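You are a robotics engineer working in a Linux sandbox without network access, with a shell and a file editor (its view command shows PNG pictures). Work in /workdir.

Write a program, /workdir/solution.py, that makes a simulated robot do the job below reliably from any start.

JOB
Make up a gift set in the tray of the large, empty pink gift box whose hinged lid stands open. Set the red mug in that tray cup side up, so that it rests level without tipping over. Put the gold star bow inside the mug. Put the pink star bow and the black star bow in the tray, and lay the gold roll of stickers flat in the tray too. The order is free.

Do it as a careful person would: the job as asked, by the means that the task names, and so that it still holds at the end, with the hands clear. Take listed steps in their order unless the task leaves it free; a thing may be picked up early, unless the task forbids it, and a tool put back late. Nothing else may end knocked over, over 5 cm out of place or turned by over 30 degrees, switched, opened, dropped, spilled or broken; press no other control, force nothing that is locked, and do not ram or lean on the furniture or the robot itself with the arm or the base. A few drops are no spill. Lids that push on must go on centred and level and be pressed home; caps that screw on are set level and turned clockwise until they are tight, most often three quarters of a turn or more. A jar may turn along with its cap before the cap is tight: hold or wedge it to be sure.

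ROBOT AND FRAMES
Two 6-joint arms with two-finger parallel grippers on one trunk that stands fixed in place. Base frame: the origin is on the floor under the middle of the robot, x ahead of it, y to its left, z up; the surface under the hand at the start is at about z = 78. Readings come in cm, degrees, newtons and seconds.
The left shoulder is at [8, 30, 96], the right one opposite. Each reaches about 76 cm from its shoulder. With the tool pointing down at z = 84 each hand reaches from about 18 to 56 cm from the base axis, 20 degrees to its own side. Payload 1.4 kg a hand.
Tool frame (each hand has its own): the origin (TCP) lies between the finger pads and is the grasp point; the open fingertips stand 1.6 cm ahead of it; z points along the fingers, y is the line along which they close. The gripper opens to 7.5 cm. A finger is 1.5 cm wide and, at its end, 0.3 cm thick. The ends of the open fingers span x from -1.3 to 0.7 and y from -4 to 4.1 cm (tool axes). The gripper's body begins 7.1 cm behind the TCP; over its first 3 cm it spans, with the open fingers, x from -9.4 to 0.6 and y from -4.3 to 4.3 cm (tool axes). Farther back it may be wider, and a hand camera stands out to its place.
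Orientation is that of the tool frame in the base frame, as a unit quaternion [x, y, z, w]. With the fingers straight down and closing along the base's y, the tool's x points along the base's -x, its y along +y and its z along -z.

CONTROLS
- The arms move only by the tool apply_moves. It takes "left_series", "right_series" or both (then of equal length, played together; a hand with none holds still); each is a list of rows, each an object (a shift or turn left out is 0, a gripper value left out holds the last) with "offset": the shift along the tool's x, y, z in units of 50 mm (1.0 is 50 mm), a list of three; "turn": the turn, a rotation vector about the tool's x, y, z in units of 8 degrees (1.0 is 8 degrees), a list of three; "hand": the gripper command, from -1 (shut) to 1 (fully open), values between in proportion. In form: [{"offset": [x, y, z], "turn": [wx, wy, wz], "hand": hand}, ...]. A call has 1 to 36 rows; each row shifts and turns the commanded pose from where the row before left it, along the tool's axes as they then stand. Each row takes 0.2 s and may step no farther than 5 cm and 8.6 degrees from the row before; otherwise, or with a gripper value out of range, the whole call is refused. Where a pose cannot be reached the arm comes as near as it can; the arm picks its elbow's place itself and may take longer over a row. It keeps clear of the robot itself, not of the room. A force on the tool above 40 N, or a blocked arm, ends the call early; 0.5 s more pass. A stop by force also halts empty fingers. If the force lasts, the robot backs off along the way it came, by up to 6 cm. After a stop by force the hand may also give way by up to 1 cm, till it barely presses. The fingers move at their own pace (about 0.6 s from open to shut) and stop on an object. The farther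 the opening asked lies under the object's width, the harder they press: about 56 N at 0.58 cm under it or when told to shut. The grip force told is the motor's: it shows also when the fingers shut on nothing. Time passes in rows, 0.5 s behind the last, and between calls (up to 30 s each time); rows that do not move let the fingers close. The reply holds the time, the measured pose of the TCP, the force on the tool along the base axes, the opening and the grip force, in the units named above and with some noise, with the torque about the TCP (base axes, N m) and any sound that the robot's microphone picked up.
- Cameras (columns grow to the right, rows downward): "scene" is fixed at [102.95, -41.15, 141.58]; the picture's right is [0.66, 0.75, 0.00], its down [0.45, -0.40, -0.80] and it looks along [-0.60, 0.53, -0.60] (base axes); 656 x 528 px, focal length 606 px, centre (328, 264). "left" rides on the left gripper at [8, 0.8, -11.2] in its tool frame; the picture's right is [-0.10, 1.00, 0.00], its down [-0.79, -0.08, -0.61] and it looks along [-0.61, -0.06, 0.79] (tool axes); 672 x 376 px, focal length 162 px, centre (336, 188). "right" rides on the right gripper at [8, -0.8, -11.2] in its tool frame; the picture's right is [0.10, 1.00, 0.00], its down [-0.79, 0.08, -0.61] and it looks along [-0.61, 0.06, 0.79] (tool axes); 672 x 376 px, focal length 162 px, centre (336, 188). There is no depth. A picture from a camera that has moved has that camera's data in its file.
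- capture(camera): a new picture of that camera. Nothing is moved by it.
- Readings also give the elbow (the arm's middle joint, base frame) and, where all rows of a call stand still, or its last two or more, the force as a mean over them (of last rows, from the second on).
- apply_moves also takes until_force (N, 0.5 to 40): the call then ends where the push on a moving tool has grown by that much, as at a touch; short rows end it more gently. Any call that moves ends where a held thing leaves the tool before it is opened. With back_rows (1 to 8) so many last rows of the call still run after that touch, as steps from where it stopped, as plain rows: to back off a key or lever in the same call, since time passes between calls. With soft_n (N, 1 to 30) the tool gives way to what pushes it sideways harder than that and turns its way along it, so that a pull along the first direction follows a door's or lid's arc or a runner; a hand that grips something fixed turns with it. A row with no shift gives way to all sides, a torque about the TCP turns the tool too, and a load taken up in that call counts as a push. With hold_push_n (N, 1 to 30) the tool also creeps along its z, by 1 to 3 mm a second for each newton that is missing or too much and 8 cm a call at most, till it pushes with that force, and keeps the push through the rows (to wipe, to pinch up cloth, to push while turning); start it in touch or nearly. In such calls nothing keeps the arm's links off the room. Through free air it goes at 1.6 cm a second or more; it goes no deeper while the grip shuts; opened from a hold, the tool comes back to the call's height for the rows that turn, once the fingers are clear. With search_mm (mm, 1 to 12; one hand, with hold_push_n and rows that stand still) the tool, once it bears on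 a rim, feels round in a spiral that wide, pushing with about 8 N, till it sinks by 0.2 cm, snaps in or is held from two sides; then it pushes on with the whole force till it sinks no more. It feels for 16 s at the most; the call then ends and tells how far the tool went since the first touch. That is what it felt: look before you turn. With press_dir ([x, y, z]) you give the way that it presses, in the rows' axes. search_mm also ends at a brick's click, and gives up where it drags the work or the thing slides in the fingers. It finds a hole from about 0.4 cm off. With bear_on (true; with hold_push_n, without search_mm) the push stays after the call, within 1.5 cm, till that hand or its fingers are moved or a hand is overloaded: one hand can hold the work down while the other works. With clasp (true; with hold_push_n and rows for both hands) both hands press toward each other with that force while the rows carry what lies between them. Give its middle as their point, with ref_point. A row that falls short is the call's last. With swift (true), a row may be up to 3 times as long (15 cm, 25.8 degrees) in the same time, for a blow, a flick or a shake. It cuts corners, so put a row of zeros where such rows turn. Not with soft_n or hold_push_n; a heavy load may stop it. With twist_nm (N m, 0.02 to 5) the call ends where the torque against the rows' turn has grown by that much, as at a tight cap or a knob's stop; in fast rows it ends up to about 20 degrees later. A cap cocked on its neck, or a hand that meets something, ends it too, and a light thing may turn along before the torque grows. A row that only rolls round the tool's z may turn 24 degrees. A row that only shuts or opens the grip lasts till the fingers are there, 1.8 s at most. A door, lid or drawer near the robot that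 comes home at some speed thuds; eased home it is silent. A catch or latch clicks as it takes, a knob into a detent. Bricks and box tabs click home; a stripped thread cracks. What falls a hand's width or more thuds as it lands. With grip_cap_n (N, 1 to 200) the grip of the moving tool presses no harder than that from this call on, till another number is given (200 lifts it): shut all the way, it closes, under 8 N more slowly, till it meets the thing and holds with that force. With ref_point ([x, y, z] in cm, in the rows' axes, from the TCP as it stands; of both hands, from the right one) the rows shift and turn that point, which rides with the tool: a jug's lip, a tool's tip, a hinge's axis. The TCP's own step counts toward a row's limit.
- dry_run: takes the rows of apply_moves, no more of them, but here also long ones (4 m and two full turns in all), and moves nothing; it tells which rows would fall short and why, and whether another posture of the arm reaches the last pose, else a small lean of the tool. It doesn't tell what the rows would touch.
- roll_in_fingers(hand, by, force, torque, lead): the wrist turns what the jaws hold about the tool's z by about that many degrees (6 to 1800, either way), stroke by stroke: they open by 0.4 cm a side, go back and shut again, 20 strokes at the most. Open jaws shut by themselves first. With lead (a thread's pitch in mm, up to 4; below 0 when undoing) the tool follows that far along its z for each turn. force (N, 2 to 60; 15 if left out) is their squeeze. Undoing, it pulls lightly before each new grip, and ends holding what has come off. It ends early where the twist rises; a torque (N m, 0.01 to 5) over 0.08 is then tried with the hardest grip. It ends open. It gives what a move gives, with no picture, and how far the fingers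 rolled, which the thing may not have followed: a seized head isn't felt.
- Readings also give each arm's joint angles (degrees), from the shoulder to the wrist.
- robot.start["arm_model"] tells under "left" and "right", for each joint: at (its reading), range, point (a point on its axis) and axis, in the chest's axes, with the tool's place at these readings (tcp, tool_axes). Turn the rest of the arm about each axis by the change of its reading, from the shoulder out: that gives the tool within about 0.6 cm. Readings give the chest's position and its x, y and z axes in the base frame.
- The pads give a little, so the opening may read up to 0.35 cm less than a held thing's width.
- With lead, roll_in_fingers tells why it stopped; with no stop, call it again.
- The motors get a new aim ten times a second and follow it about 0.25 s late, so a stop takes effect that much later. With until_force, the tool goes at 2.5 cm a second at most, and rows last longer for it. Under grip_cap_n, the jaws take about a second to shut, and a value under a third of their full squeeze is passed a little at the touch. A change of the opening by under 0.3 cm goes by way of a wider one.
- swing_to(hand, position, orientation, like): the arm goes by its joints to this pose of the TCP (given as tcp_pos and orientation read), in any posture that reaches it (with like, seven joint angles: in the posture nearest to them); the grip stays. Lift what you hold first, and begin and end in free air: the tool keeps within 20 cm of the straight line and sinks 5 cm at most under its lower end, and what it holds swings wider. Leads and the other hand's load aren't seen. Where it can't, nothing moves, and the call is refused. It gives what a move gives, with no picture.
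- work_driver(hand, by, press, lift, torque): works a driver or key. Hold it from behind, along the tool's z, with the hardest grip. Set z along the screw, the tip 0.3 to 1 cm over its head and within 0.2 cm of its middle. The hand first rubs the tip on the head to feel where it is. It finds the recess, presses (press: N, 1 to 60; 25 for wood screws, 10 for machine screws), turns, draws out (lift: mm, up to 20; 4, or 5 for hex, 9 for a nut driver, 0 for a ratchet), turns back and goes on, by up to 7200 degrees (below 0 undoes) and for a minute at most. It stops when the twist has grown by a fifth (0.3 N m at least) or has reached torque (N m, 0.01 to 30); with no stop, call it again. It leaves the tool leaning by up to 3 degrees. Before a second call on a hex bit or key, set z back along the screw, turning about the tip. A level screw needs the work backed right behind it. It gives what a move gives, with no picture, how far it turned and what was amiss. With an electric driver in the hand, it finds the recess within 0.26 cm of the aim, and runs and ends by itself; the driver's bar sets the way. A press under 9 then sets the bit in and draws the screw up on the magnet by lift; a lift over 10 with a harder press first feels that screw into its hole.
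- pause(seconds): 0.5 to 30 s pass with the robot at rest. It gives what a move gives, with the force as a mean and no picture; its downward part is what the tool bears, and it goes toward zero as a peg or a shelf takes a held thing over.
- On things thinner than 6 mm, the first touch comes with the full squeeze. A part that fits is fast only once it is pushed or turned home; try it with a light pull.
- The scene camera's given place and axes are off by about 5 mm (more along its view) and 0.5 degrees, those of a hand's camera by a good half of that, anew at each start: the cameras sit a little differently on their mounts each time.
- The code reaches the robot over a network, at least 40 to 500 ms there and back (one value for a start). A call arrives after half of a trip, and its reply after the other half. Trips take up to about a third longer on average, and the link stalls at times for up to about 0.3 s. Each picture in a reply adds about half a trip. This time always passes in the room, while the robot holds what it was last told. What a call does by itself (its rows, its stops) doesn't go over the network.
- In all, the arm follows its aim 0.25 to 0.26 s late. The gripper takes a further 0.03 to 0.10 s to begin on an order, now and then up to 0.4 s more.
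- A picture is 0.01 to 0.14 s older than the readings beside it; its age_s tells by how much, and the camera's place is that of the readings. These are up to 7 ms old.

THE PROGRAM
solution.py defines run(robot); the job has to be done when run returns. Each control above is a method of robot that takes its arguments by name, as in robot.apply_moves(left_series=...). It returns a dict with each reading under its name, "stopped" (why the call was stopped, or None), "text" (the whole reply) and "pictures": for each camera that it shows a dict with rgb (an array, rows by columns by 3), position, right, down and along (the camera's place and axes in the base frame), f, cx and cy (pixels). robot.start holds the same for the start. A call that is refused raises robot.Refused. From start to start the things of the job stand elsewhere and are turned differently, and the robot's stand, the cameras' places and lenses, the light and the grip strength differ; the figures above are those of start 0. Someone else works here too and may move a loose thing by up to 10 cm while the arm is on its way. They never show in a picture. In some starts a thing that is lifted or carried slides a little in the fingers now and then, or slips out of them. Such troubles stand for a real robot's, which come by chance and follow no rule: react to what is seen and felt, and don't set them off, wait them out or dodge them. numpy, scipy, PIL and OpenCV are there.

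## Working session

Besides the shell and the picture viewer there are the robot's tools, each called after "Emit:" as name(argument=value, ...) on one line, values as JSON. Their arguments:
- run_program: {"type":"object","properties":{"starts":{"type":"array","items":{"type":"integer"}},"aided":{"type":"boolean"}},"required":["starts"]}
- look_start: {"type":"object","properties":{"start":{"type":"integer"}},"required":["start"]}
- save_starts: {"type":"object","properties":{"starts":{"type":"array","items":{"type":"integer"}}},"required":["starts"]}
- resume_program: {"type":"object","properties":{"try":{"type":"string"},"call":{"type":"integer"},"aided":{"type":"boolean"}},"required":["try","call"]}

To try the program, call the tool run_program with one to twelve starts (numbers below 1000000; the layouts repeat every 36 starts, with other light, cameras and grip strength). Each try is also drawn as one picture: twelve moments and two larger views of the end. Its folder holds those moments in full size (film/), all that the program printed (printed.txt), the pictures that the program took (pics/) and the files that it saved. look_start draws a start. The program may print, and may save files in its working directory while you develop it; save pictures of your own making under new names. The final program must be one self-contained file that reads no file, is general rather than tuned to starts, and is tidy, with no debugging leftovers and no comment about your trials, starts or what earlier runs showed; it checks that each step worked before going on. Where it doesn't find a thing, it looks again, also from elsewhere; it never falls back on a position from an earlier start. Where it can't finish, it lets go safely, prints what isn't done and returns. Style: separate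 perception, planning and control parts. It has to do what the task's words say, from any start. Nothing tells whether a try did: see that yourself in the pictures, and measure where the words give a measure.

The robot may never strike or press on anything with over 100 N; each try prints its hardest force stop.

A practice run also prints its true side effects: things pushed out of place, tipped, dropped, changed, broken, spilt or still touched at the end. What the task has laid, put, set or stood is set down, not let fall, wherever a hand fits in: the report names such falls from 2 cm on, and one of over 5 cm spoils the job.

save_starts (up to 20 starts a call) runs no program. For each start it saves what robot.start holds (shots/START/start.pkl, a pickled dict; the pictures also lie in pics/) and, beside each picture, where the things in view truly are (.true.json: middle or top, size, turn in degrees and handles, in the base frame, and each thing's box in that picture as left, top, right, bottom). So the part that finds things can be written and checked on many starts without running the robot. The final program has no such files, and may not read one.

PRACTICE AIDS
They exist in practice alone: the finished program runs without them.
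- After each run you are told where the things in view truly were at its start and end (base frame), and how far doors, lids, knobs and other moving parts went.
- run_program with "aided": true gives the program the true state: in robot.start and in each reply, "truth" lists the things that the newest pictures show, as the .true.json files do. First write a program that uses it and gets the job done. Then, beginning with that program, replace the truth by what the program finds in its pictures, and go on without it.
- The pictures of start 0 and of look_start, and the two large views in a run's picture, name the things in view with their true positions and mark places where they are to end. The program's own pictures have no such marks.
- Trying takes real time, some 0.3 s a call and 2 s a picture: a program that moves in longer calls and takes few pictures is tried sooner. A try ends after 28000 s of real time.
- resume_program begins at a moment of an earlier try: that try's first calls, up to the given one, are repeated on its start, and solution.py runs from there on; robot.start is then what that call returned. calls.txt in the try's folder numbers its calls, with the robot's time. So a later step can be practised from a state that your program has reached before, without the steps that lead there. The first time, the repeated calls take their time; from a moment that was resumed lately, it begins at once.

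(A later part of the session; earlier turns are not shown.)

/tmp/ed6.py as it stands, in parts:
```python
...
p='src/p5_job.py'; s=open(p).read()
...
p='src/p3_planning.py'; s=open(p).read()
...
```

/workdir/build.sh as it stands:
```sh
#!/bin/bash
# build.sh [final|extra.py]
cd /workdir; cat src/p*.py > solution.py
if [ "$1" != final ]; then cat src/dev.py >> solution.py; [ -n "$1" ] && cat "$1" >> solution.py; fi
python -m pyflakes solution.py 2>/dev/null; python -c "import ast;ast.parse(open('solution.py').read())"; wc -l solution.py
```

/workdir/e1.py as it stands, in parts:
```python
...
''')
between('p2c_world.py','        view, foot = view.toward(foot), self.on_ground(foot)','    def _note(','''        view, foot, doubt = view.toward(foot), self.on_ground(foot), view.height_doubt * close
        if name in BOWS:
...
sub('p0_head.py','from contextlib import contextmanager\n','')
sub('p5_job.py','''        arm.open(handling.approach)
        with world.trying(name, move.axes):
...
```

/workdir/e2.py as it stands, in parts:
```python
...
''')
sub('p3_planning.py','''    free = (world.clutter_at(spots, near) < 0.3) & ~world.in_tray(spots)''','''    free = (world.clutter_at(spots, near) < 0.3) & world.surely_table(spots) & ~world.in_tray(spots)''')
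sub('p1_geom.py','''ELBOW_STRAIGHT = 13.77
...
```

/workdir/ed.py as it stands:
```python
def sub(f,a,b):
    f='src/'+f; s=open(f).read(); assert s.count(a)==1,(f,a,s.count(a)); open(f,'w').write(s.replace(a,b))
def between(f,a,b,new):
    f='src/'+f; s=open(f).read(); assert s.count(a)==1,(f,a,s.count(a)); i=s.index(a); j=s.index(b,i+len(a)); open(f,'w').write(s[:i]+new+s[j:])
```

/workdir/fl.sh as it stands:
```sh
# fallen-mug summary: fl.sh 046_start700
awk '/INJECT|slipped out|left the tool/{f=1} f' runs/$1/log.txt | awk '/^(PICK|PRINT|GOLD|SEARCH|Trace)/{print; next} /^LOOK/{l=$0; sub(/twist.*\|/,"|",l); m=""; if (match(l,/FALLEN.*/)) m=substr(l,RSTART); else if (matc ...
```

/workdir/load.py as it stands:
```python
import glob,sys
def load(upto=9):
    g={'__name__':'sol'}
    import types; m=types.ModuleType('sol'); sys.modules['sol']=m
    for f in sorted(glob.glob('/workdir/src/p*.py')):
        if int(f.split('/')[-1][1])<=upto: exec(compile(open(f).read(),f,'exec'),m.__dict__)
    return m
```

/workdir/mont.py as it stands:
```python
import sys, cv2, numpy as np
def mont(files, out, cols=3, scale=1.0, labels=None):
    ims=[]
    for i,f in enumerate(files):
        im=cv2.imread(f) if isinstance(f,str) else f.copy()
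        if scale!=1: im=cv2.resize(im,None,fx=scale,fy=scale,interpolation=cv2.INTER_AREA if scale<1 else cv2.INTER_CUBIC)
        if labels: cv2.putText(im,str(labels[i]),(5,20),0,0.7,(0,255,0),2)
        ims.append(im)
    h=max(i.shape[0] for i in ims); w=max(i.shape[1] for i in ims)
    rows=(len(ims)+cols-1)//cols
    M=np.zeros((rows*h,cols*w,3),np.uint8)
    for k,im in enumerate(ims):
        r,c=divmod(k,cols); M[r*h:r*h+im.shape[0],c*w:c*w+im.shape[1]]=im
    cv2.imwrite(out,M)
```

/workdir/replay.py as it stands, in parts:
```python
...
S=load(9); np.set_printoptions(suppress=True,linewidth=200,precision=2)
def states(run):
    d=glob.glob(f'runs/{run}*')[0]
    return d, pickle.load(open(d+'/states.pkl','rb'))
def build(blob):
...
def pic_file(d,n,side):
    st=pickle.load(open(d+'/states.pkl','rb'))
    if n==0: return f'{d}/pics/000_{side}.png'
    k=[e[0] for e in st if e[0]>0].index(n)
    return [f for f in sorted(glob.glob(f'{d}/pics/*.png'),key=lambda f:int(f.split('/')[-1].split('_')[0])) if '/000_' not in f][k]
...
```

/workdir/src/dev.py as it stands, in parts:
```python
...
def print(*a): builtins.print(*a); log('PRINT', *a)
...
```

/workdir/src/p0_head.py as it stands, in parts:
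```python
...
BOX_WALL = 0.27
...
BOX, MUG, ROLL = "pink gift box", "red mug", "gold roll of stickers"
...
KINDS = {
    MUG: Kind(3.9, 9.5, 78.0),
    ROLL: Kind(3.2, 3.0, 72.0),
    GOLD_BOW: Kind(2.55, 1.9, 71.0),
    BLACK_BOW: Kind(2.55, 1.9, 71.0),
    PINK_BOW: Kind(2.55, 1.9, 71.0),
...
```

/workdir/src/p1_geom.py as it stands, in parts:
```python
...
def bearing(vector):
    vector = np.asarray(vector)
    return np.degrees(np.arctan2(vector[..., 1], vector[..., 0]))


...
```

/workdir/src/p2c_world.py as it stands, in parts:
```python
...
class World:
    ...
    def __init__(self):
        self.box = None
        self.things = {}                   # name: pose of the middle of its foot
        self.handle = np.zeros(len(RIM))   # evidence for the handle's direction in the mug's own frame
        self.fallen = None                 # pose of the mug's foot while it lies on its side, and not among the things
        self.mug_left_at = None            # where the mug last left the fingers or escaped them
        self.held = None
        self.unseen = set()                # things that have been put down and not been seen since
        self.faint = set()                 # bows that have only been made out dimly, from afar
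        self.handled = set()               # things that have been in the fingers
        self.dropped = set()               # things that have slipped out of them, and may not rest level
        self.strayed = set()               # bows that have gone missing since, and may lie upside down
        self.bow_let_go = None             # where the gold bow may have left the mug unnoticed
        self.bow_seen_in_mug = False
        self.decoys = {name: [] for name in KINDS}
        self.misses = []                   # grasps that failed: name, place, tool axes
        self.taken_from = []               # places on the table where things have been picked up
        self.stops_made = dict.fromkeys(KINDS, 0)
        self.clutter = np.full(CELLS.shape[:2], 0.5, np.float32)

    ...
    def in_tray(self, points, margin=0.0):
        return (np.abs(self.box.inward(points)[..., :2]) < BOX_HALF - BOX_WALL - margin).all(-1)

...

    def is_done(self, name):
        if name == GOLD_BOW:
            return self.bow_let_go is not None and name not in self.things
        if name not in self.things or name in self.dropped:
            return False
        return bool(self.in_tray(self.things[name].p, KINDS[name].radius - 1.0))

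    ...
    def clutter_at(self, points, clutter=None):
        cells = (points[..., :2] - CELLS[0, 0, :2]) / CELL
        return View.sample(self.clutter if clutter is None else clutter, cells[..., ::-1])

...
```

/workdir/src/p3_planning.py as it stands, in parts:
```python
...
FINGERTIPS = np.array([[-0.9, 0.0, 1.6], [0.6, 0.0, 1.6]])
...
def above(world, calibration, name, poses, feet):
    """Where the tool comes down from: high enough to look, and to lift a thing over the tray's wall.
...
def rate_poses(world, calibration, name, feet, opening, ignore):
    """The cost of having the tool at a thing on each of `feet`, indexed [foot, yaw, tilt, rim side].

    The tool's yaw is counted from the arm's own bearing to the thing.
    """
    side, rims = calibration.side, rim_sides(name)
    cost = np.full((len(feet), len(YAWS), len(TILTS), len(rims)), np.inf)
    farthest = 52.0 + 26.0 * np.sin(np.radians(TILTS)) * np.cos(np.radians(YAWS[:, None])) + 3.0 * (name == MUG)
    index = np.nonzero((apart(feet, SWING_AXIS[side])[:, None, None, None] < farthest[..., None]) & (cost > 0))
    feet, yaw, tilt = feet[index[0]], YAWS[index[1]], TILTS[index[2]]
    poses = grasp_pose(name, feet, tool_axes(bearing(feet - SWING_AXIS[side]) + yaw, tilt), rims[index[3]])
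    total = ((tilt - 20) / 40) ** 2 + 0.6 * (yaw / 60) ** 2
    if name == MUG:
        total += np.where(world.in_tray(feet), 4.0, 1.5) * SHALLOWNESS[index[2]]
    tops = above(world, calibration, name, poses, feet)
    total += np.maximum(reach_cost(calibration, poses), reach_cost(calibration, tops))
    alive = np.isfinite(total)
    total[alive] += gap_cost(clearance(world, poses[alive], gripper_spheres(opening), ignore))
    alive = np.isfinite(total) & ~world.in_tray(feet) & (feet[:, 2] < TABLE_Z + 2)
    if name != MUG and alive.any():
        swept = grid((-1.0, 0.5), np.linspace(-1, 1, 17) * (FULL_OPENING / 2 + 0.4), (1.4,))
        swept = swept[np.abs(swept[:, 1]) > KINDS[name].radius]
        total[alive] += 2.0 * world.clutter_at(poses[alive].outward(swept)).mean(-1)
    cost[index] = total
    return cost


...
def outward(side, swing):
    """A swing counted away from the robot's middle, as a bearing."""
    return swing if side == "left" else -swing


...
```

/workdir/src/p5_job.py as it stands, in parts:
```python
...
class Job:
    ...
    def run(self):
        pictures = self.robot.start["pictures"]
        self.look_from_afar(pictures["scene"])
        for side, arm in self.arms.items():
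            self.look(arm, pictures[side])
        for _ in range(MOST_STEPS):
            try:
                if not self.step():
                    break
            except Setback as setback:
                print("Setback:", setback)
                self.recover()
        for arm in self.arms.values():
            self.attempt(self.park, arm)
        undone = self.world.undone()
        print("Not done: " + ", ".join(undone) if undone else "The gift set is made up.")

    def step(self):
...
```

```bash
cd /workdir && for s in 942 945 950 956 960 964; do echo == $s; awk '/INJECT/{f=1} f' runs/057_start$s/log.txt | grep -E "^(PICK|PRINT|SEARCH)|^LOOK.*scene" | grep -v injected | awk '/^LOOK/{l=$0; sub(/.*\| /,"",l); next} /^PICK/{print $0, "  <=", l; next} {print}' | sed -E 's/ +/ /g; s/\[ /[/g; s/red mu\[[^]]*\]//; s/ rim 0//; s/ of stickers| star bow//' | uniq | cut -c1-170 | head -12; done
```

```text
== 942
PRINT INJECT gold roll [54.73 -23.33 91.62]
PICK gold roll right [-13. 35. -0.] -> tray [62.94 -24.61 78.3 ] cost 0.7 <=  black [20.9 24.8] pink s[46.2 3.6] gold r[61.7 -23.4] h3
PICK pink right [40. 40. 0.] -> tray [71.11 -24.15 78.3 ] cost 2.2 <=  black [20.9 24.8] pink s[46.2 3.6] gold r[63. -24.7] h3
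PICK black left [21. -0. 0.] -> table [27. 12. 78.] cost 3.1 <=  black [20.9 24.8] gold r[63. -24.7] pink s[70.4 -24.7] h4
PICK black right [63. 25. -0.] -> tray [59.56 -16.59 78.3 ] cost 0.3 <=  gold r[63. -24.7] pink s[70.4 -24.7] black [27.6 11.9] h4
PRINT INJECT black [55.99 -17.07 92.03]
PICK black right [-6. 20. 0.] -> tray [59.56 -16.59 78.3 ] cost 2.6 <=  gold r[63. -24.7] pink s[70.4 -24.7] black [57.4 -17.5] h3
PICK red mug left [-13. 30. 0.] rim -1 -> table [24. 9. 78.] cost 2.5 <=  gold r[63.2 -24.9] pink s[70. -24.3] black [59.8 -16.3] h4
PICK red mug right [65. 45. 0.] rim -1 -> tray [59.82 -6.56 78.3 ] cost 0.9 <= gold r[63.2 -24.9] pink s[70. -24.3] black [59.8 -16.3]  h3
PRINT The gift set is made up.
== 945
PRINT INJECT gold roll [70.06 -33.68 91.7 ]
PICK pink right [38. 40. 0.] -> tray [73.93 -20.36 79.3 ] cost 2.5 <=  black [35.8 21.9] pink s[47.4 2.8] gold r[70.2 -33.8] h9
PRINT INJECT pink [70.45 -20.55 91.83]
PICK black right [60. 40. 0.] -> tray [73.74 -26.06 79.3 ] cost 3.1 <=  black [35.8 22.5] gold r[70.2 -33.8] pink s[70.3 -19.9] h9
PICK red mug left [-36. 45. -0.] rim -1 -> table [48. 21. 78.] cost 4.7 <=  gold r[70.4 -33.8] pink s[70.3 -19.9] black [73.3 -26.2] h11
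PICK red mug right [51. 55. 0.] rim -1 -> tray [71.18 -11.64 78.3 ] cost 2.3 <= gold r[70.4 -33.8] pink s[70.3 -19.9] black [73.3 -26.2]  h3
SEARCH ['pink'] set()
PRINT Not done: gold roll, pink star bow
== 950
PRINT INJECT gold roll [64.13 -10.68 91.57]
PICK gold roll right [-2. 35. 0.] -> tray [67.87 -10.65 78.3 ] cost 4.0 <=  black [33.2 22. ] pink s[42.1 13.4] gold r[64.2 -10.9] h2
PICK pink right [50. 25. 0.] -> tray [63.62 -29.82 78.3 ] cost 1.5 <=  black [33.2 22. ] pink s[42.1 13.4] gold r[68. -10.6] h2
PICK black right [63. 30. 0.] -> tray [66.92 -18.51 78.3 ] cost 0.9 <=  black [32.6 22. ] gold r[68.3 -10.1] pink s[63.6 -29.9] h2
PICK red mug left [0. 65. 0.] rim 1 -> table [36. 12. 78.] cost 9.2 <=  gold r[68. -10.4] pink s[63.6 -29.9] black [67.2 -18.7] h5
PICK red mug right [54. 55. 0.] rim -1 -> tray [71.13 -25.82 78.3 ] cost 2.2 <= gold r[68. -10.4] pink s[63.6 -29.9] black [67.2 -18.7]  h5
PRINT The gift set is made up.
== 956
PRINT INJECT gold roll [65.19 -49.21 91.54]
PICK gold roll right [2. 35. 0.] -> tray [68.59 -50.07 78.3 ] cost 5.0 <=  black [34.1 -23.9] pink s[49.4 -20.6] gold r[65.4 -49.1] h2
PICK pink right [12. 25. -0.] -> tray [65.39 -37.81 79.3 ] cost 2.8 <=  black [34.1 -23.9] pink s[49.4 -20.6] gold r[68.6 -49.8] h2
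PICK black right [32. 35. 0.] -> tray [71.14 -42.3 79.3 ] cost 4.1 <=  black [34.1 -23.9] gold r[68.8 -50. ] pink s[65.6 -37.9] h2
PICK red mug right [32. 55. -0.] rim -1 -> tray [65.97 -59.31 78.3 ] cost 2.8 <=  gold r[68.5 -49.8] pink s[65.6 -37.9] black [71.3 -42.4] h2
PRINT The gift set is made up.
== 960
PRINT INJECT gold roll [66.07 -19.5 91.51]
PICK gold roll right [-10. 40. -0.] -> tray [70.11 -18.86 78.3 ] cost 5.0 <=  black [35.4 16. ] pink s[43.3 23.2] gold r[66.7 -19.8] h3
PICK pink right [55. 45. 0.] -> tray [69.79 -6.67 79.3 ] cost 4.2 <=  black [35.4 16. ] pink s[43.3 23.2] gold r[70.4 -18.8] h3
PRINT INJECT pink [66.65 -7.49 91.91]
PICK pink right [20. 45. -0.] -> tray [69.74 -8.1 79.3 ] cost 6.6 <=  black [35.4 16. ] gold r[70.4 -18.8] pink s[68.3 -7.9] h3
PRINT Setback: the pink needs another grasp
PICK pink right [-0. 45. 0.] -> tray [69.74 -8.1 79.3 ] cost 11.8 <=  black [35.4 16. ] gold r[70.4 -18.9] pink s[68. -7.7] h3
PICK black right [57. 30. 0.] -> tray [65.13 -13.66 79.3 ] cost 4.9 <=  black [35.4 16. ] gold r[70.4 -19. ] pink s[69.9 -8.3] h2
PICK red mug left [40. 55. 0.] rim -1 -> tray [67.01 2.05 78.3 ] cost 2.1 <=  gold r[70.5 -18.9] pink s[69.6 -8.3] black [65.2 -13.5] h2
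PRINT The gift set is made up.
== 964
PRINT INJECT gold roll [65.55 -4.91 91.68]
PICK gold roll right [3. 45. -0.] -> tray [67.11 -7.75 78.3 ] cost 3.5 <=  black [33.3 37. ] pink s[41.3 20.6] gold r[66.5 -4.6] h1
PRINT Setback: the gold roll needs another grasp
PICK gold roll right [23. 45. 0.] -> tray [67.11 -7.75 78.3 ] cost 8.4 <=  black [33.3 37. ] pink s[41.3 20.6] gold r[66.9 -4.6] h2
PICK pink left [-15. 40. 0.] -> tray [68.42 7.23 79.3 ] cost 2.6 <=  black [33.3 37. ] pink s[41.3 20.6] gold r[67.3 -7.8] h3
PICK black left [14. 25. 0.] -> tray [64.2 13.09 79.95] cost 6.0 <=  black [33.3 37. ] gold r[67.3 -8.3] pink s[67.9 7.4] h3
PRINT INJECT black [61.2 13.98 92.07]
PICK black left [6. 35. -0.] -> tray [64.2 13.09 79.95] cost 8.1 <=  gold r[67.3 -8.3] pink s[67.9 7.4] black [65.2 15.6] h3
PICK pink left [-1. 40. 0.] -> tray [68.72 1.81 79.3 ] cost 8.9 <=  gold r[66.6 -17.8] pink s[65.6 7.3] black [65.5 -4. ] h3
PRINT Setback: the left arm was stopped: stopped in row 2 (left hand): the arm was blocked (hand on something outside); the commanded pose is now the measured one
PRINT Setback: the pink slipped out
PICK pink left [-5. 30. 0.] -> tray [66.93 6.07 78.3 ] cost 1.5 <=  gold r[53.1 -9. ] black [54.8 6. ] pink s[58.4 6. ] h3
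```

```bash
cd /workdir && grep -B26 -A8 "arm was blocked" runs/057_start964/log.txt | grep -vE "truth" | sed -E 's/twist.*\|/|/; s/\] \[[^]]*\] F/] F/; s/ +/ /g' | cut -c1-170 | head -44
```

```text
 [206] t319.2 l rows 1 at [64.95 7.22 83.39] [-1. 40. -0.] lag [-0.04 -0.16 0.59] F [-9. 2. 0.] w 7.45 g 0.1 
 settled 1 err [ 0.01 0.09 -0.28] rot 0.4
 [207] t320.4 l rows 2 at [65. 7.26 82.44] [-1. 40. -0.] lag [ 0.01 -0.19 0.64] F [1. 0. 1.] w 7.45 g 0.0 
 [208] t321.5 l rows 1 at [65.22 7.17 81.77] [-1. 41. -1.] lag [ 0.23 -0.28 0.97] F [10. -4. 2.] w 7.45 g 0.2 
 [209] t322.4 l rows 1 at [65.04 7.19 80.61] [-1. 40. -1.] lag [ 0.19 -0.34 0.83] F [ 9. -5. 1.] w 7.45 g 0.0 
 [210] t323.4 l rows 1 at [65.03 7.2 80.47] [-1. 40. -1.] lag [ 0.17 -0.42 0.99] F [-2. 0. 2.] w 7.45 g 0.4 
 [211] t324.3 l rows 1 at [65.05 7.21 80.47] [-1. 40. -1.] lag [ 0.19 -0.48 1.15] F [-1. 1. 2.] w 7.45 g 0.3 
 [212] t325.2 l rows 1 at [65.1 7.21 80.46] [-1. 41. -1.] lag [ 0.29 -0.55 1.3 ] F [ 2. -2. 3.] w 7.45 g 0.1 
 [213] t326.6 l rows 1 at [65.09 7.25 80.42] [-1. 41. -1.] lag [ 0.35 -0.57 1.42] F [-13. 4. 3.] w 7.44 g 0.0 
 lowered 7 err [-0.13 0.06 -0.11] rot 1.0
 [214] t332.3 l rows 1 at [65.24 6.78 80.58] [-1. 41. -2.] lag [ 0.5 -1.04 1.58] F [-4. 1. 2.] w 5.03 g 21.7 
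 [215] t333.5 l rows 1 at [65.24 6.78 80.58] [-1. 41. -2.] lag [ 0.5 -1.04 1.58] F [-5. 2. 3.] w 5.03 g 21.4 
 [216] t336.2 l rows 9 at [64.45 6.69 81.88] [-1. 37. -1.] lag [-0.79 -0.09 -1.5 ] F [-7. 3. -4.] w 5.03 g 20.9 
 [217] t338.6 l rows 8 at [60.4 9.13 89.6 ] [-3. 33. 3.] lag [-1.48 0.49 -4.4 ] F [ 3. -0. -7.] w 5.15 g 27.0 
SET tray [68.72 1.81 79.3 ]
 [218] t343.3 l rows 19 at [63.32 4.34 88.15] [-8. 47. 3.] lag [-2.22 1.15 -3.35] F [ 3. -1. -1.] w 5.14 g 22.0 
LOOK [220] left False | red mu[58.4 35.4] gold r[ 66.6 -17.8] black [65.5 -4. ] h3
LOOK [221] scene None grip [1.24 0. 1.94] up | red mu[58.4 35.4] gold r[ 62.6 -18.4] black [65.5 -4. ] h3
LOOK [222] left False | red mu[58.4 35.4] gold r[ 62.6 -18.4] black [65.5 -4. ] h3
 [223] t347.7 l rows 1 at [63.32 4.33 88.11] [-8. 47. 3.] lag [-2.22 1.14 -3.39] F [-3. 2. 0.] w 5.18 g 22.6 
 [224] t349.4 l rows 5 at [66.45 4.06 81.24] [-6. 48. 4.] lag [-1.62 2.2 -2.19] F [-16. 10. 2.] w 5.13 g 21.7 
 [225] t351.8 l rows 8 at [67.44 1.74 81.74] [-7. 51. 2.] lag [-1.77 1.85 -3.35] F [-12. 8. 0.] w 5.12 g 20.7 
 [226] t353.5 l rows 2 at [67.59 1.71 81.84] [-7. 51. 2.] lag [-2.16 1.67 -4.45] F [-9. 5. -1.] w 5.1 g 22.7 
 [227] t355.2 l rows 2 at [67.5 1.84 81.59] [-7. 50. 3.] lag [-2.68 1.63 -5.82] F [ 7. -5. 1.] w 5.11 g 22.6 stopped in row 2 (left hand): the arm was blocked (hand on so
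PRINT Setback: the left arm was stopped: stopped in row 2 (left hand): the arm was blocked (hand on something outside); the commanded pose is now the measured one
RECOVER ['pink star bow'] set()
 [228] t359.2 l rows 16 at [64.47 3. 90.82] [-8. 47. 3.] lag [-3.03 1.16 -3.18] F [ 1. -1. -5.] w 5.1 g 26.2 
SET table None
 [229] ANCHOR moved [0.03 0.05 1.06] None
 [230] t368.6 l rows 35 at [56.31 15.1 90.66] [-15. 33. -1.] lag [-0.51 0.05 -0.84] F [-5. 1. -4.] w 4.96 g 20.5 
LOOK [232] left False | red mu[58.4 35.4] gold r[ 62.6 -18.4] black [65.5 -4. ] h3
PRINT Setback: the pink star bow slipped out
```

```bash
cd /workdir && python3 - <<'E'
from replay import *
d,st=states('057_start964')
for n,side,b,a,T in st:
    if 165<n<225:
        W,A,g=build(a); bx=[t for t in (T or []) if 'large magnetic gift box' in t['name']]
        print(n,side,W.box.p.round(1),round(S.bearing(W.box.R[:,0]),1),[(t['name'][-8:],t.get('centre') or t.get('top'),t['yaw']) for t in bx][:1])
E
awk '/INJECT black/{f=1} f' runs/057_start964/log.txt | grep -vE "truth|settled" | sed -E 's/twist.*\|/|/; s/\] \[[^]]*\] F/] F/; s/ +/ /g; s/red mu\[[^]]*\]//' | cut -c1-130 | sed -n 8,46p
```

```text
LOOK [159] scene None |  gold r[67.3 -8.3] pink s[67.9 7.4] black [65.2 15.6] h3
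PICK black star bow left [ 6. 35. -0.] rim 0 -> tray [64.2 13.09 79.95] cost 8.1
 [160] t249.4 l rows 1 at [61.21 13.92 91.79] [ 4. 35. -1.] lag [ 0.03 0.07 -0.19] F [-2. 0. -1.] w 7.45 g 0.1 
 [161] t252.4 l rows 11 at [61.78 16.1 92. ] [ 6. 36. -1.] lag [-0.05 -0.23 0.5 ] F [-9. 2. -1.] w 7.45 g 0.1 
LOOK [163] left True |  gold r[67.3 -8.3] pink s[67.4 7.8] black [65.2 15.6] h3
 [164] t255.5 l rows 4 at [64.33 15.61 83.55] [ 6. 35. 0.] lag [-0.25 0.03 0.4 ] F [-8. 2. 0.] w 7.45 g 0.0 
LOOK [165] left True |  gold r[67.3 -8.3] pink s[67.4 7.8] black [65.2 15.6] h3
 [166] t257.1 l rows 1 at [64.64 15.64 83.35] [ 6. 35. -0.] lag [-0.1 0.09 0.48] F [-11. 4. -1.] w 7.45 g 0.0 
 [167] t258.1 l rows 1 at [64.93 15.49 82.75] [ 6. 35. -0.] lag [ 0.19 -0.06 0.88] F [ 6. -1. 2.] w 7.45 g 0.0 
 [168] t259.1 l rows 1 at [64.46 15.62 81.13] [ 6. 35. -0.] lag [-0.08 0.01 0.27] F [-12. 3. 0.] w 7.45 g 0.0 
 [169] t260.0 l rows 1 at [64.66 15.55 80.92] [ 6. 35. -0.] lag [ 0.05 -0.06 0.83] F [ 5. -0. 1.] w 7.45 g 0.1 
 [170] t261.0 l rows 1 at [64.76 15.6 80.48] [ 6. 35. -0.] lag [ 0.2 -0.01 0.95] F [-3. 1. 2.] w 7.45 g 0.1 
 [171] t261.9 l rows 1 at [64.68 15.53 80.25] [ 6. 35. -0.] lag [ 0.22 -0.08 0.85] F [0. 0. 2.] w 7.45 g 0.1 
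 lowered 5 err [-0.1 0.06 0.11] rot 0.4
 [172] t267.7 l rows 1 at [64.55 15.4 79.99] [ 5. 35. -0.] lag [ 0.09 -0.21 0.59] F [-6. 1. 1.] w 5.24 g 21.4 
 [173] t268.7 l rows 1 at [64.54 15.4 79.99] [ 5. 35. -0.] lag [ 0.08 -0.21 0.59] F [-5. 2. 1.] w 5.24 g 20.8 
 [174] t270.2 l rows 3 at [63.67 14.96 81.1 ] [ 5. 32. -1.] lag [-0.87 -0.44 -1.69] F [-10. 2. -4.] w 5.17 g 20.2 
 [175] t271.9 l rows 5 at [59.37 17.19 88.8 ] [ 4. 26. 5.] lag [-2.25 0.78 -5.2 ] F [ 1. -1. -8.] w 5.23 g 24.3 
SET tray [64.2 13.09 79.95]
 [176] t276.2 l rows 16 at [59.01 15.1 89.16] [ 2. 29. 4.] lag [-1.92 1.18 -2.34] F [-9. 4. -5.] w 5.23 g 27.5 
LOOK [178] left False |  gold r[67.3 -8.3] pink s[67.4 7.8] h2
LOOK [179] scene None grip [0.43 0. 1.75] up |  gold r[64. -5.4] pink s[65.4 13.2] h2
LOOK [180] left False |  gold r[64. -5.4] pink s[65.4 13.2] h3
 [181] t283.5 l rows 14 at [60.12 8.57 88.9 ] [-4. 34. 4.] lag [-1.71 1.31 -2.6 ] F [-17. 9. -7.] w 5.33 g 23.9 
LOOK [183] left False |  gold r[64. -5.4] pink s[65.4 13.2] h3
LOOK [184] scene None grip [0.43 0. 1.75] up |  gold r[64. -5.4] pink s[65.4 13.2] h3
LOOK [185] left False |  gold r[64. -5.4] pink s[65.4 13.2] h3
 [186] t287.7 l rows 1 at [60.12 8.56 88.93] [-4. 34. 4.] lag [-1.71 1.3 -2.57] F [-5. 3. -4.] w 5.31 g 23.5 
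 [187] t289.6 l rows 6 at [63.44 6.65 81.23] [-4. 36. 2.] lag [-1.28 0.71 -1.69] F [-12. 6. -2.] w 5.04 g 20.9 
 [188] t291.4 l rows 5 at [63.8 6.42 81.45] [-4. 36. 2.] lag [-1.95 1.09 -2.72] F [-14. 7. -3.] w 5.04 g 21.1 
 [189] t293.1 l rows 5 at [64.11 6.27 81.59] [-4. 36. 2.] lag [-2.38 1.34 -3.66] F [-15. 7. -5.] w 5.04 g 20.6 
 [190] t294.8 l rows 4 at [64.22 6.15 81.65] [-4. 37. 2.] lag [-2.75 1.5 -4.56] F [-8. 4. -5.] w 5.04 g 21.2 
 [191] t295.8 l rows 1 at [64.23 6.08 81.29] [-4. 36. 1.] lag [-3.13 1.59 -5.83] F [ 9. -4. -4.] w 5.04 g 21.1 
 [192] t296.8 l rows 1 at [64.39 6.04 81.36] [-4. 37. 2.] lag [-3.21 1.61 -5.41] F [15. -5. -4.] w 5.06 g 21.7 
 [193] t297.8 l rows 1 at [64.74 5.74 81.12] [-4. 38. 1.] lag [-3.01 1.35 -5.23] F [12. -5. -3.] w 5.05 g 21.3 
 [194] t298.8 l rows 1 at [64.75 5.71 80.85] [-4. 38. 0.] lag [-3.02 1.18 -5.3 ] F [-10. 5. -4.] w 5.05 g 21.0 
 lowered 3 err [-0.03 0.23 0.07] rot 2.8
 [195] t299.9 l rows 1 at [66.88 5.22 83.36] [-1. 44. -2.] lag [-0.89 0.69 -2.79] F [-9. 4. -4.] w 5.97 g 0.1 
 [196] t301.2 l rows 2 at [66.32 5.58 85.13] [-1. 43. -2.] lag [-0.56 0.36 -1.03] F [11. -5. -2.] w 5.97 g 0.2 Traceback (most recent call last):
  File "<stdin>", line 6, in <module>
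KeyError: 'yaw'
```

```bash
cd /workdir && PYTHONPATH=. python3 - <<'E'
from ed import sub
sub('p2c_world.py','''        if name not in self.things or name in self.dropped:
            return False
''','''        if name not in self.things or (name == MUG and MUG in self.dropped):
            return False
''')
sub('p2c_world.py','''    def is_done(self, name):
''','''    def is_done(self, name):
        """Whether a thing is where it belongs. A mug that has fallen there is not trusted to rest level."""
''')
sub('p2c_world.py','''# things that have slipped out of them, and may not rest level''','''# things that have slipped out of them and not been set down since''')
sub('p5_job.py','''        undone = self.world.undone()
        print("Not done: " + ", ".join(undone) if undone else "The gift set is made up.")
''','''        self.report()

    def report(self):
        undone = self.world.undone()
        print("Not done: " + ", ".join(undone) if undone else "The gift set is made up.")
        for name in sorted(self.world.dropped.difference(undone)):
            print(f"The {name} fell into its place and was not set down.")
''')
sub('p3_planning.py','''        swept = swept[np.abs(swept[:, 1]) > KINDS[name].radius]
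        total[alive] += 2.0 * world.clutter_at(poses[alive].outward(swept)).mean(-1)
''','''        swept = poses[alive].outward(swept[np.abs(swept[:, 1]) > KINDS[name].radius])
        astride_wall = world.in_tray(swept, -BOX_WALL).any(-1)
        total[alive] += np.where(astride_wall, np.inf, 2.0 * world.clutter_at(swept).mean(-1))
''')
E
./build.sh final; awk 'length>120' solution.py; python3 unused.py; cat src/p0_head.py; grep -n "BOX_WALL =\|BOX_WALL,\|BOX_HALF =" src/p*.py | head -3
```

```text
2510 solution.py
"""Make up a gift set: mug, sticker roll and two bows into the tray, the gold bow into the mug.

Parts: geometry, perception, planning, control, and the job that ties them together.
Lengths are in cm and angles in degrees, in the base frame unless said otherwise.
"""
from copy import copy
from dataclasses import dataclass, field
from itertools import product

import cv2
import numpy as np
from scipy.ndimage import gaussian_filter1d
from scipy.spatial import ConvexHull
from scipy.spatial.transform import Rotation

TABLE_Z = 78.0
UP = np.array([0.0, 0.0, 1.0])
SIDES = ("left", "right")

# The gift box, in its own frame: x from the front wall to the hinge, y across, z up from the table.
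BOX_HALF = np.array([12.58, 17.27])
BOX_FOOT, BOX_HEIGHT = 0.15, 7.0
BOX_WALL = 0.27
TRAY_FLOOR, TRAY_LINING = 0.3, 0.5
LID_LEAN, LID_LENGTH, LID_FLAP, LID_OVERHANG = 35.2, 25.4, 3.8, 0.1


@dataclass(frozen=True)
class Kind:
    """A round thing of the job."""
    radius: float
    height: float
    reach: float   # from a shoulder, beyond which no hand could take it off the table


BOX, MUG, ROLL = "pink gift box", "red mug", "gold roll of stickers"
GOLD_BOW, PINK_BOW, BLACK_BOW = "gold star bow", "pink star bow", "black star bow"
BOWS = (GOLD_BOW, PINK_BOW, BLACK_BOW)
KINDS = {
    MUG: Kind(3.9, 9.5, 78.0),
    ROLL: Kind(3.2, 3.0, 72.0),
    GOLD_BOW: Kind(2.55, 1.9, 71.0),
    BLACK_BOW: Kind(2.55, 1.9, 71.0),
    PINK_BOW: Kind(2.55, 1.9, 71.0),
}
MUG_WALL = 0.4
# Middle line of the mug's handle: distance from the mug's axis, height over its foot.
HANDLE = np.array([[4.5, 7.9], [5.6, 7.8], [6.6, 7.1], [7.2, 5.8], [7.0, 4.5], [6.3, 3.4], [5.3, 2.7], [4.4, 2.4]])
src/p0_head.py:21:BOX_HALF = np.array([12.58, 17.27])
src/p0_head.py:23:BOX_WALL = 0.27
```

```bash
cd /workdir && python3 - <<'E'
from replay import *
from mont import mont
F=[];L=[]
for run,lst in (('057_start964',[(165,'left'),(178,'left'),(179,'scene')]),):
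    d,_=states(run)
    for n,s in lst: F.append(pic_file(d,n,s)); L.append(f'{run[-3:]} {n}')
mont(F,'v/tilt.png',3,0.7,L)
E
```

```text
(no output)
```

View /workdir/v/tilt.png

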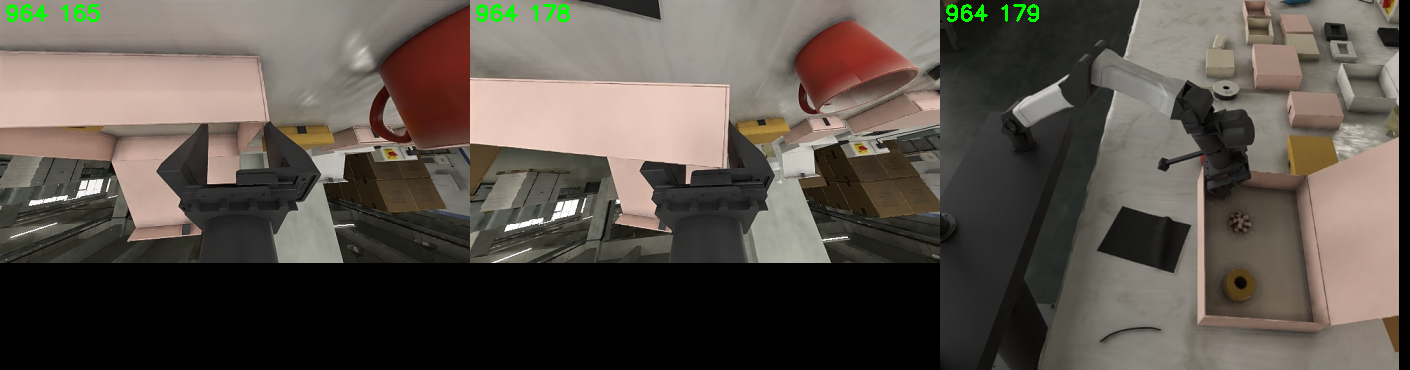

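```bash
cd /workdir && PYTHONPATH=. python3 - <<'E'
from ed import sub
sub('p3_planning.py','''        swept = poses[alive].outward(swept[np.abs(swept[:, 1]) > KINDS[name].radius])
        astride_wall = world.in_tray(swept, -BOX_WALL).any(-1)
        total[alive] += np.where(astride_wall, np.inf, 2.0 * world.clutter_at(swept).mean(-1))
''','''        swept = swept[np.abs(swept[:, 1]) > KINDS[name].radius]
        total[alive] += 2.0 * world.clutter_at(poses[alive].outward(swept)).mean(-1)
''')
sub('p3_planning.py','''    tops = above(world, calibration, name, poses, feet)
''','''    tips = poses.outward(FINGERTIPS + np.outer((-0.5, 0.5), (0.0, opening, 0.0)))
    total[(world.in_tray(tips) != world.in_tray(feet)[:, None]).any(-1)] = np.inf   # astride the tray's wall
    tops = above(world, calibration, name, poses, feet)
''')
E
./build.sh final; awk 'length>120' solution.py; cat allplan.sh; cat t_plan.py | head -40
```

```text
2511 solution.py
(python t_plan.py $(seq 0 2 35) > /tmp/pa.txt 2>&1 &) ; python t_plan.py $(seq 1 2 35) > /tmp/pb.txt 2>&1; while pgrep -f t_plan.py >/dev/null; do sleep 2; done
cat /tmp/pa.txt /tmp/pb.txt | sed 's/np.float64//g' > /tmp/plan.txt
python - <<'PY'
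import re
t=open('/tmp/plan.txt').read()
for b in sorted(re.split(r'\n(?=\d)',t),key=lambda b:int(b.split()[0])):
    L=b.split('\n'); costs=[float(x) for x in re.findall(r'cost ([\d.]+)',b)]
    bad=[l[:100] for l in L[1:] if re.search(r'STUCK|NO LAND|None$|Error|cost ([7-9]|\d\d)',l)]
    print(L[0].split()[0],len(costs),costs,L[-1] if L[-1] else L[-2]); [print(x) for x in bad]
PY
from data import *; from load import load
import sys
S=load(3); np.set_printoptions(suppress=True,linewidth=200)
def world_of(i):
    s=start(i); N=named(i); W=S.World(); v=S.View(s['pictures']['scene'])
    for side in S.SIDES: v.block_arm(side,S.Pose(*pose_of(s,side)),7.5)
    W.box=S.find_box(v); W.observe(v,False)
    err={n[:6]:(S.apart(W.things[n].p,N[n]).round(1) if n in W.things else None) for n in S.KINDS}
    hb=S.wrap(W.handle_bearings()-N['handle']); 
    W.box=S.Pose(S.at_height(N['box'][0],78),S.turn(2,N['box'][1]))
    W.things={n:S.Pose(N[n],np.eye(3)) for n in S.KINDS}; W.handle=10.0*(np.abs(S.wrap(S.bearing(S.RIM)-N['handle']))<6)
    return W,err,hb
if __name__=='__main__':
  for i in map(int,sys.argv[1:]):
    W,err,hb=world_of(i); C=[S.Calibration(s) for s in S.SIDES]; t0=time.time()
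    print(i,{k:None if v is None else float(v) for k,v in err.items()},len(hb),hb.min().round(),hb.max().round())
    made={n:0 for n in S.KINDS}
    for step in range(12):
        if not W.undone(): break
        m=S.plan_move(W,C)
        if m is None: print('   STUCK',W.undone()); break
        c=C[S.SIDES.index(m.side)]; th=W.things[m.name]; g=S.grasp_pose(m.name,th.p,m.axes,m.rim)
        grip=S.Grip(m.name,m.side,g.inverse()@th,m.rim); W.expect_miss(m.name,m.axes); W.take(m.name)
        L=S.plan_landing(W,c,grip,g,m.goal,m.wish); made[m.name]+=m.goal==S.TABLE
        if L is None: print('   NO LANDING',m); break
        spot,p=L; sph=np.vstack([S.gripper_spheres(5),grip.spheres()])
        path=S.plan_travel(W,c,S.above(W,c,m.name,g,th.p).shifted(2.5*S.UP),S.above(W,c,m.name,p,spot),sph)
        rel=lambda P: (S.wrap(S.tool_angles(P.R)[:2]-[S.bearing(P.p-S.SWING_AXIS[m.side]),0])).round().astype(int)
        print(f"   {m.name[:9]:9s} {m.side:5s} {th.p[:2].round()} {rel(g)} -> {m.goal[:5]:5s} {spot.round(1)} {rel(p)} cost {m.cost:.1f} path",None if path is None else (path.p[:,2].max().round(1),S.clearance(W,path,sph).min().round(1)))
        W.put(m.name,p@grip.pose,m.goal)
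    print('   t',round(time.time()-t0,1))
```

```bash
cd /workdir && timeout 560 bash allplan.sh 2>&1 | cut -c1-130 | head -60
```

```text
0 5 [0.7, 2.5, 3.4, 4.1, 2.0]    t 8.8
1 6 [1.1, 1.3, 0.8, 1.3, 3.5, 1.1]    t 12.8
2 5 [0.9, 2.5, 3.5, 4.2, 4.4]    t 9.3
3 6 [2.9, 4.3, 5.9, 6.9, 11.2, 5.0]    t 6.5
   red mug   left  [76. 14.] [17 65] -> table [39.  9. 78.] [-45  65] cost 11.2 path ((94.0), (3.0))
4 5 [2.0, 0.8, 0.7, 0.3, 0.6]    t 18.1
5 5 [0.9, 2.3, 0.8, 1.2, 1.8]    t 12.1
6 5 [0.3, 1.2, 0.8, 3.0, 1.7]    t 12.0
7 6 [0.6, 2.5, 4.8, 2.9, 3.8, 2.4]    t 12.3
8 6 [1.0, 0.7, 0.7, 6.0, 0.0, 1.2]    t 15.5
9 6 [1.0, 3.2, 3.6, 6.2, 5.0, 2.6]    t 6.9
10 5 [0.6, 1.2, 1.0, 1.2, 3.0]    t 10.2
11 5 [0.8, 1.0, 0.6, 2.1, 1.7]    t 11.7
12 5 [0.9, 2.2, 3.8, 4.1, 2.0]    t 7.0
13 5 [0.7, 2.4, 4.0, 4.1, 2.3]    t 8.6
14 6 [3.2, 2.1, 2.5, 1.6, 10.5, 2.0]    t 9.5
   red mug   left  [75.  5.] [-3 70] -> table [39.  6. 78.] [-25  70] cost 10.5 path ((98.0), (3.0))
15 5 [2.5, 5.9, 4.8, 5.4, 4.4]    t 5.8
16 6 [0.7, 3.0, 4.5, 4.8, 2.1, 4.1]    t 11.6
17 5 [1.2, 5.8, 4.5, 4.4, 8.0]    t 5.0
   red mug   left  [69. 25.] [ 3 65] -> tray  [69.9 -1.5 78.3] [-17  65] cost 8.0 path ((101.0), (2.
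18 5 [0.6, 1.2, 2.2, 1.1, 2.1]    t 11.6
19 5 [0.9, 0.2, 0.4, 0.6, 0.1]    t 18.9
20 5 [0.7, 1.7, 1.9, 4.3, 3.2]    t 7.9
21 6 [1.0, 3.9, 5.5, 6.7, 7.8, 5.2]    t 6.6
   red mug   left  [67. 21.] [17 45] -> table [42. 15. 78.] [-45  45] cost 7.8 path ((94.0), (3.0))
22 5 [0.5, 2.4, 2.7, 5.0, 2.6]    t 9.9
23 6 [1.5, 1.8, 2.3, 2.2, 0.1, 1.5]    t 12.4
24 5 [0.2, 2.9, 3.3, 3.6, 2.3]    t 8.5
25 5 [0.5, 1.2, 0.6, 3.8, 1.5]    t 12.2
26 6 [1.3, 2.5, 2.0, 5.8, 3.7, 2.0]    t 8.5
27 5 [0.7, 2.7, 3.7, 4.7, 2.0]    t 7.3
28 5 [0.7, 4.5, 5.1, 2.7, 2.1]    t 9.0
29 5 [1.0, 1.8, 0.7, 2.7, 1.7]    t 11.4
30 6 [1.6, 4.2, 5.6, 6.7, 8.8, 5.0]    t 6.3
   red mug   left  [73. 22.] [17 55] -> table [45. 18. 78.] [-63  55] cost 8.8 path ((94.0), (3.0))
31 5 [0.3, 0.3, 0.2, 2.3, 1.1]    t 14.5
32 5 [0.4, 3.9, 1.1, 1.6, 1.8]    t 9.9
33 6 [0.4, 1.4, 3.5, 1.1, 4.8, 3.3]    t 11.4
34 5 [1.2, 0.6, 0.7, 0.8, 3.0]    t 12.3
35 5 [0.8, 0.8, 0.6, 2.6, 2.0]    t 10.7
```

```bash
cd /workdir && ./build.sh final && cp solution.py final_v4.py && rm -rf src_bak15 && cp -r src src_bak15
```

```text
2511 solution.py
```

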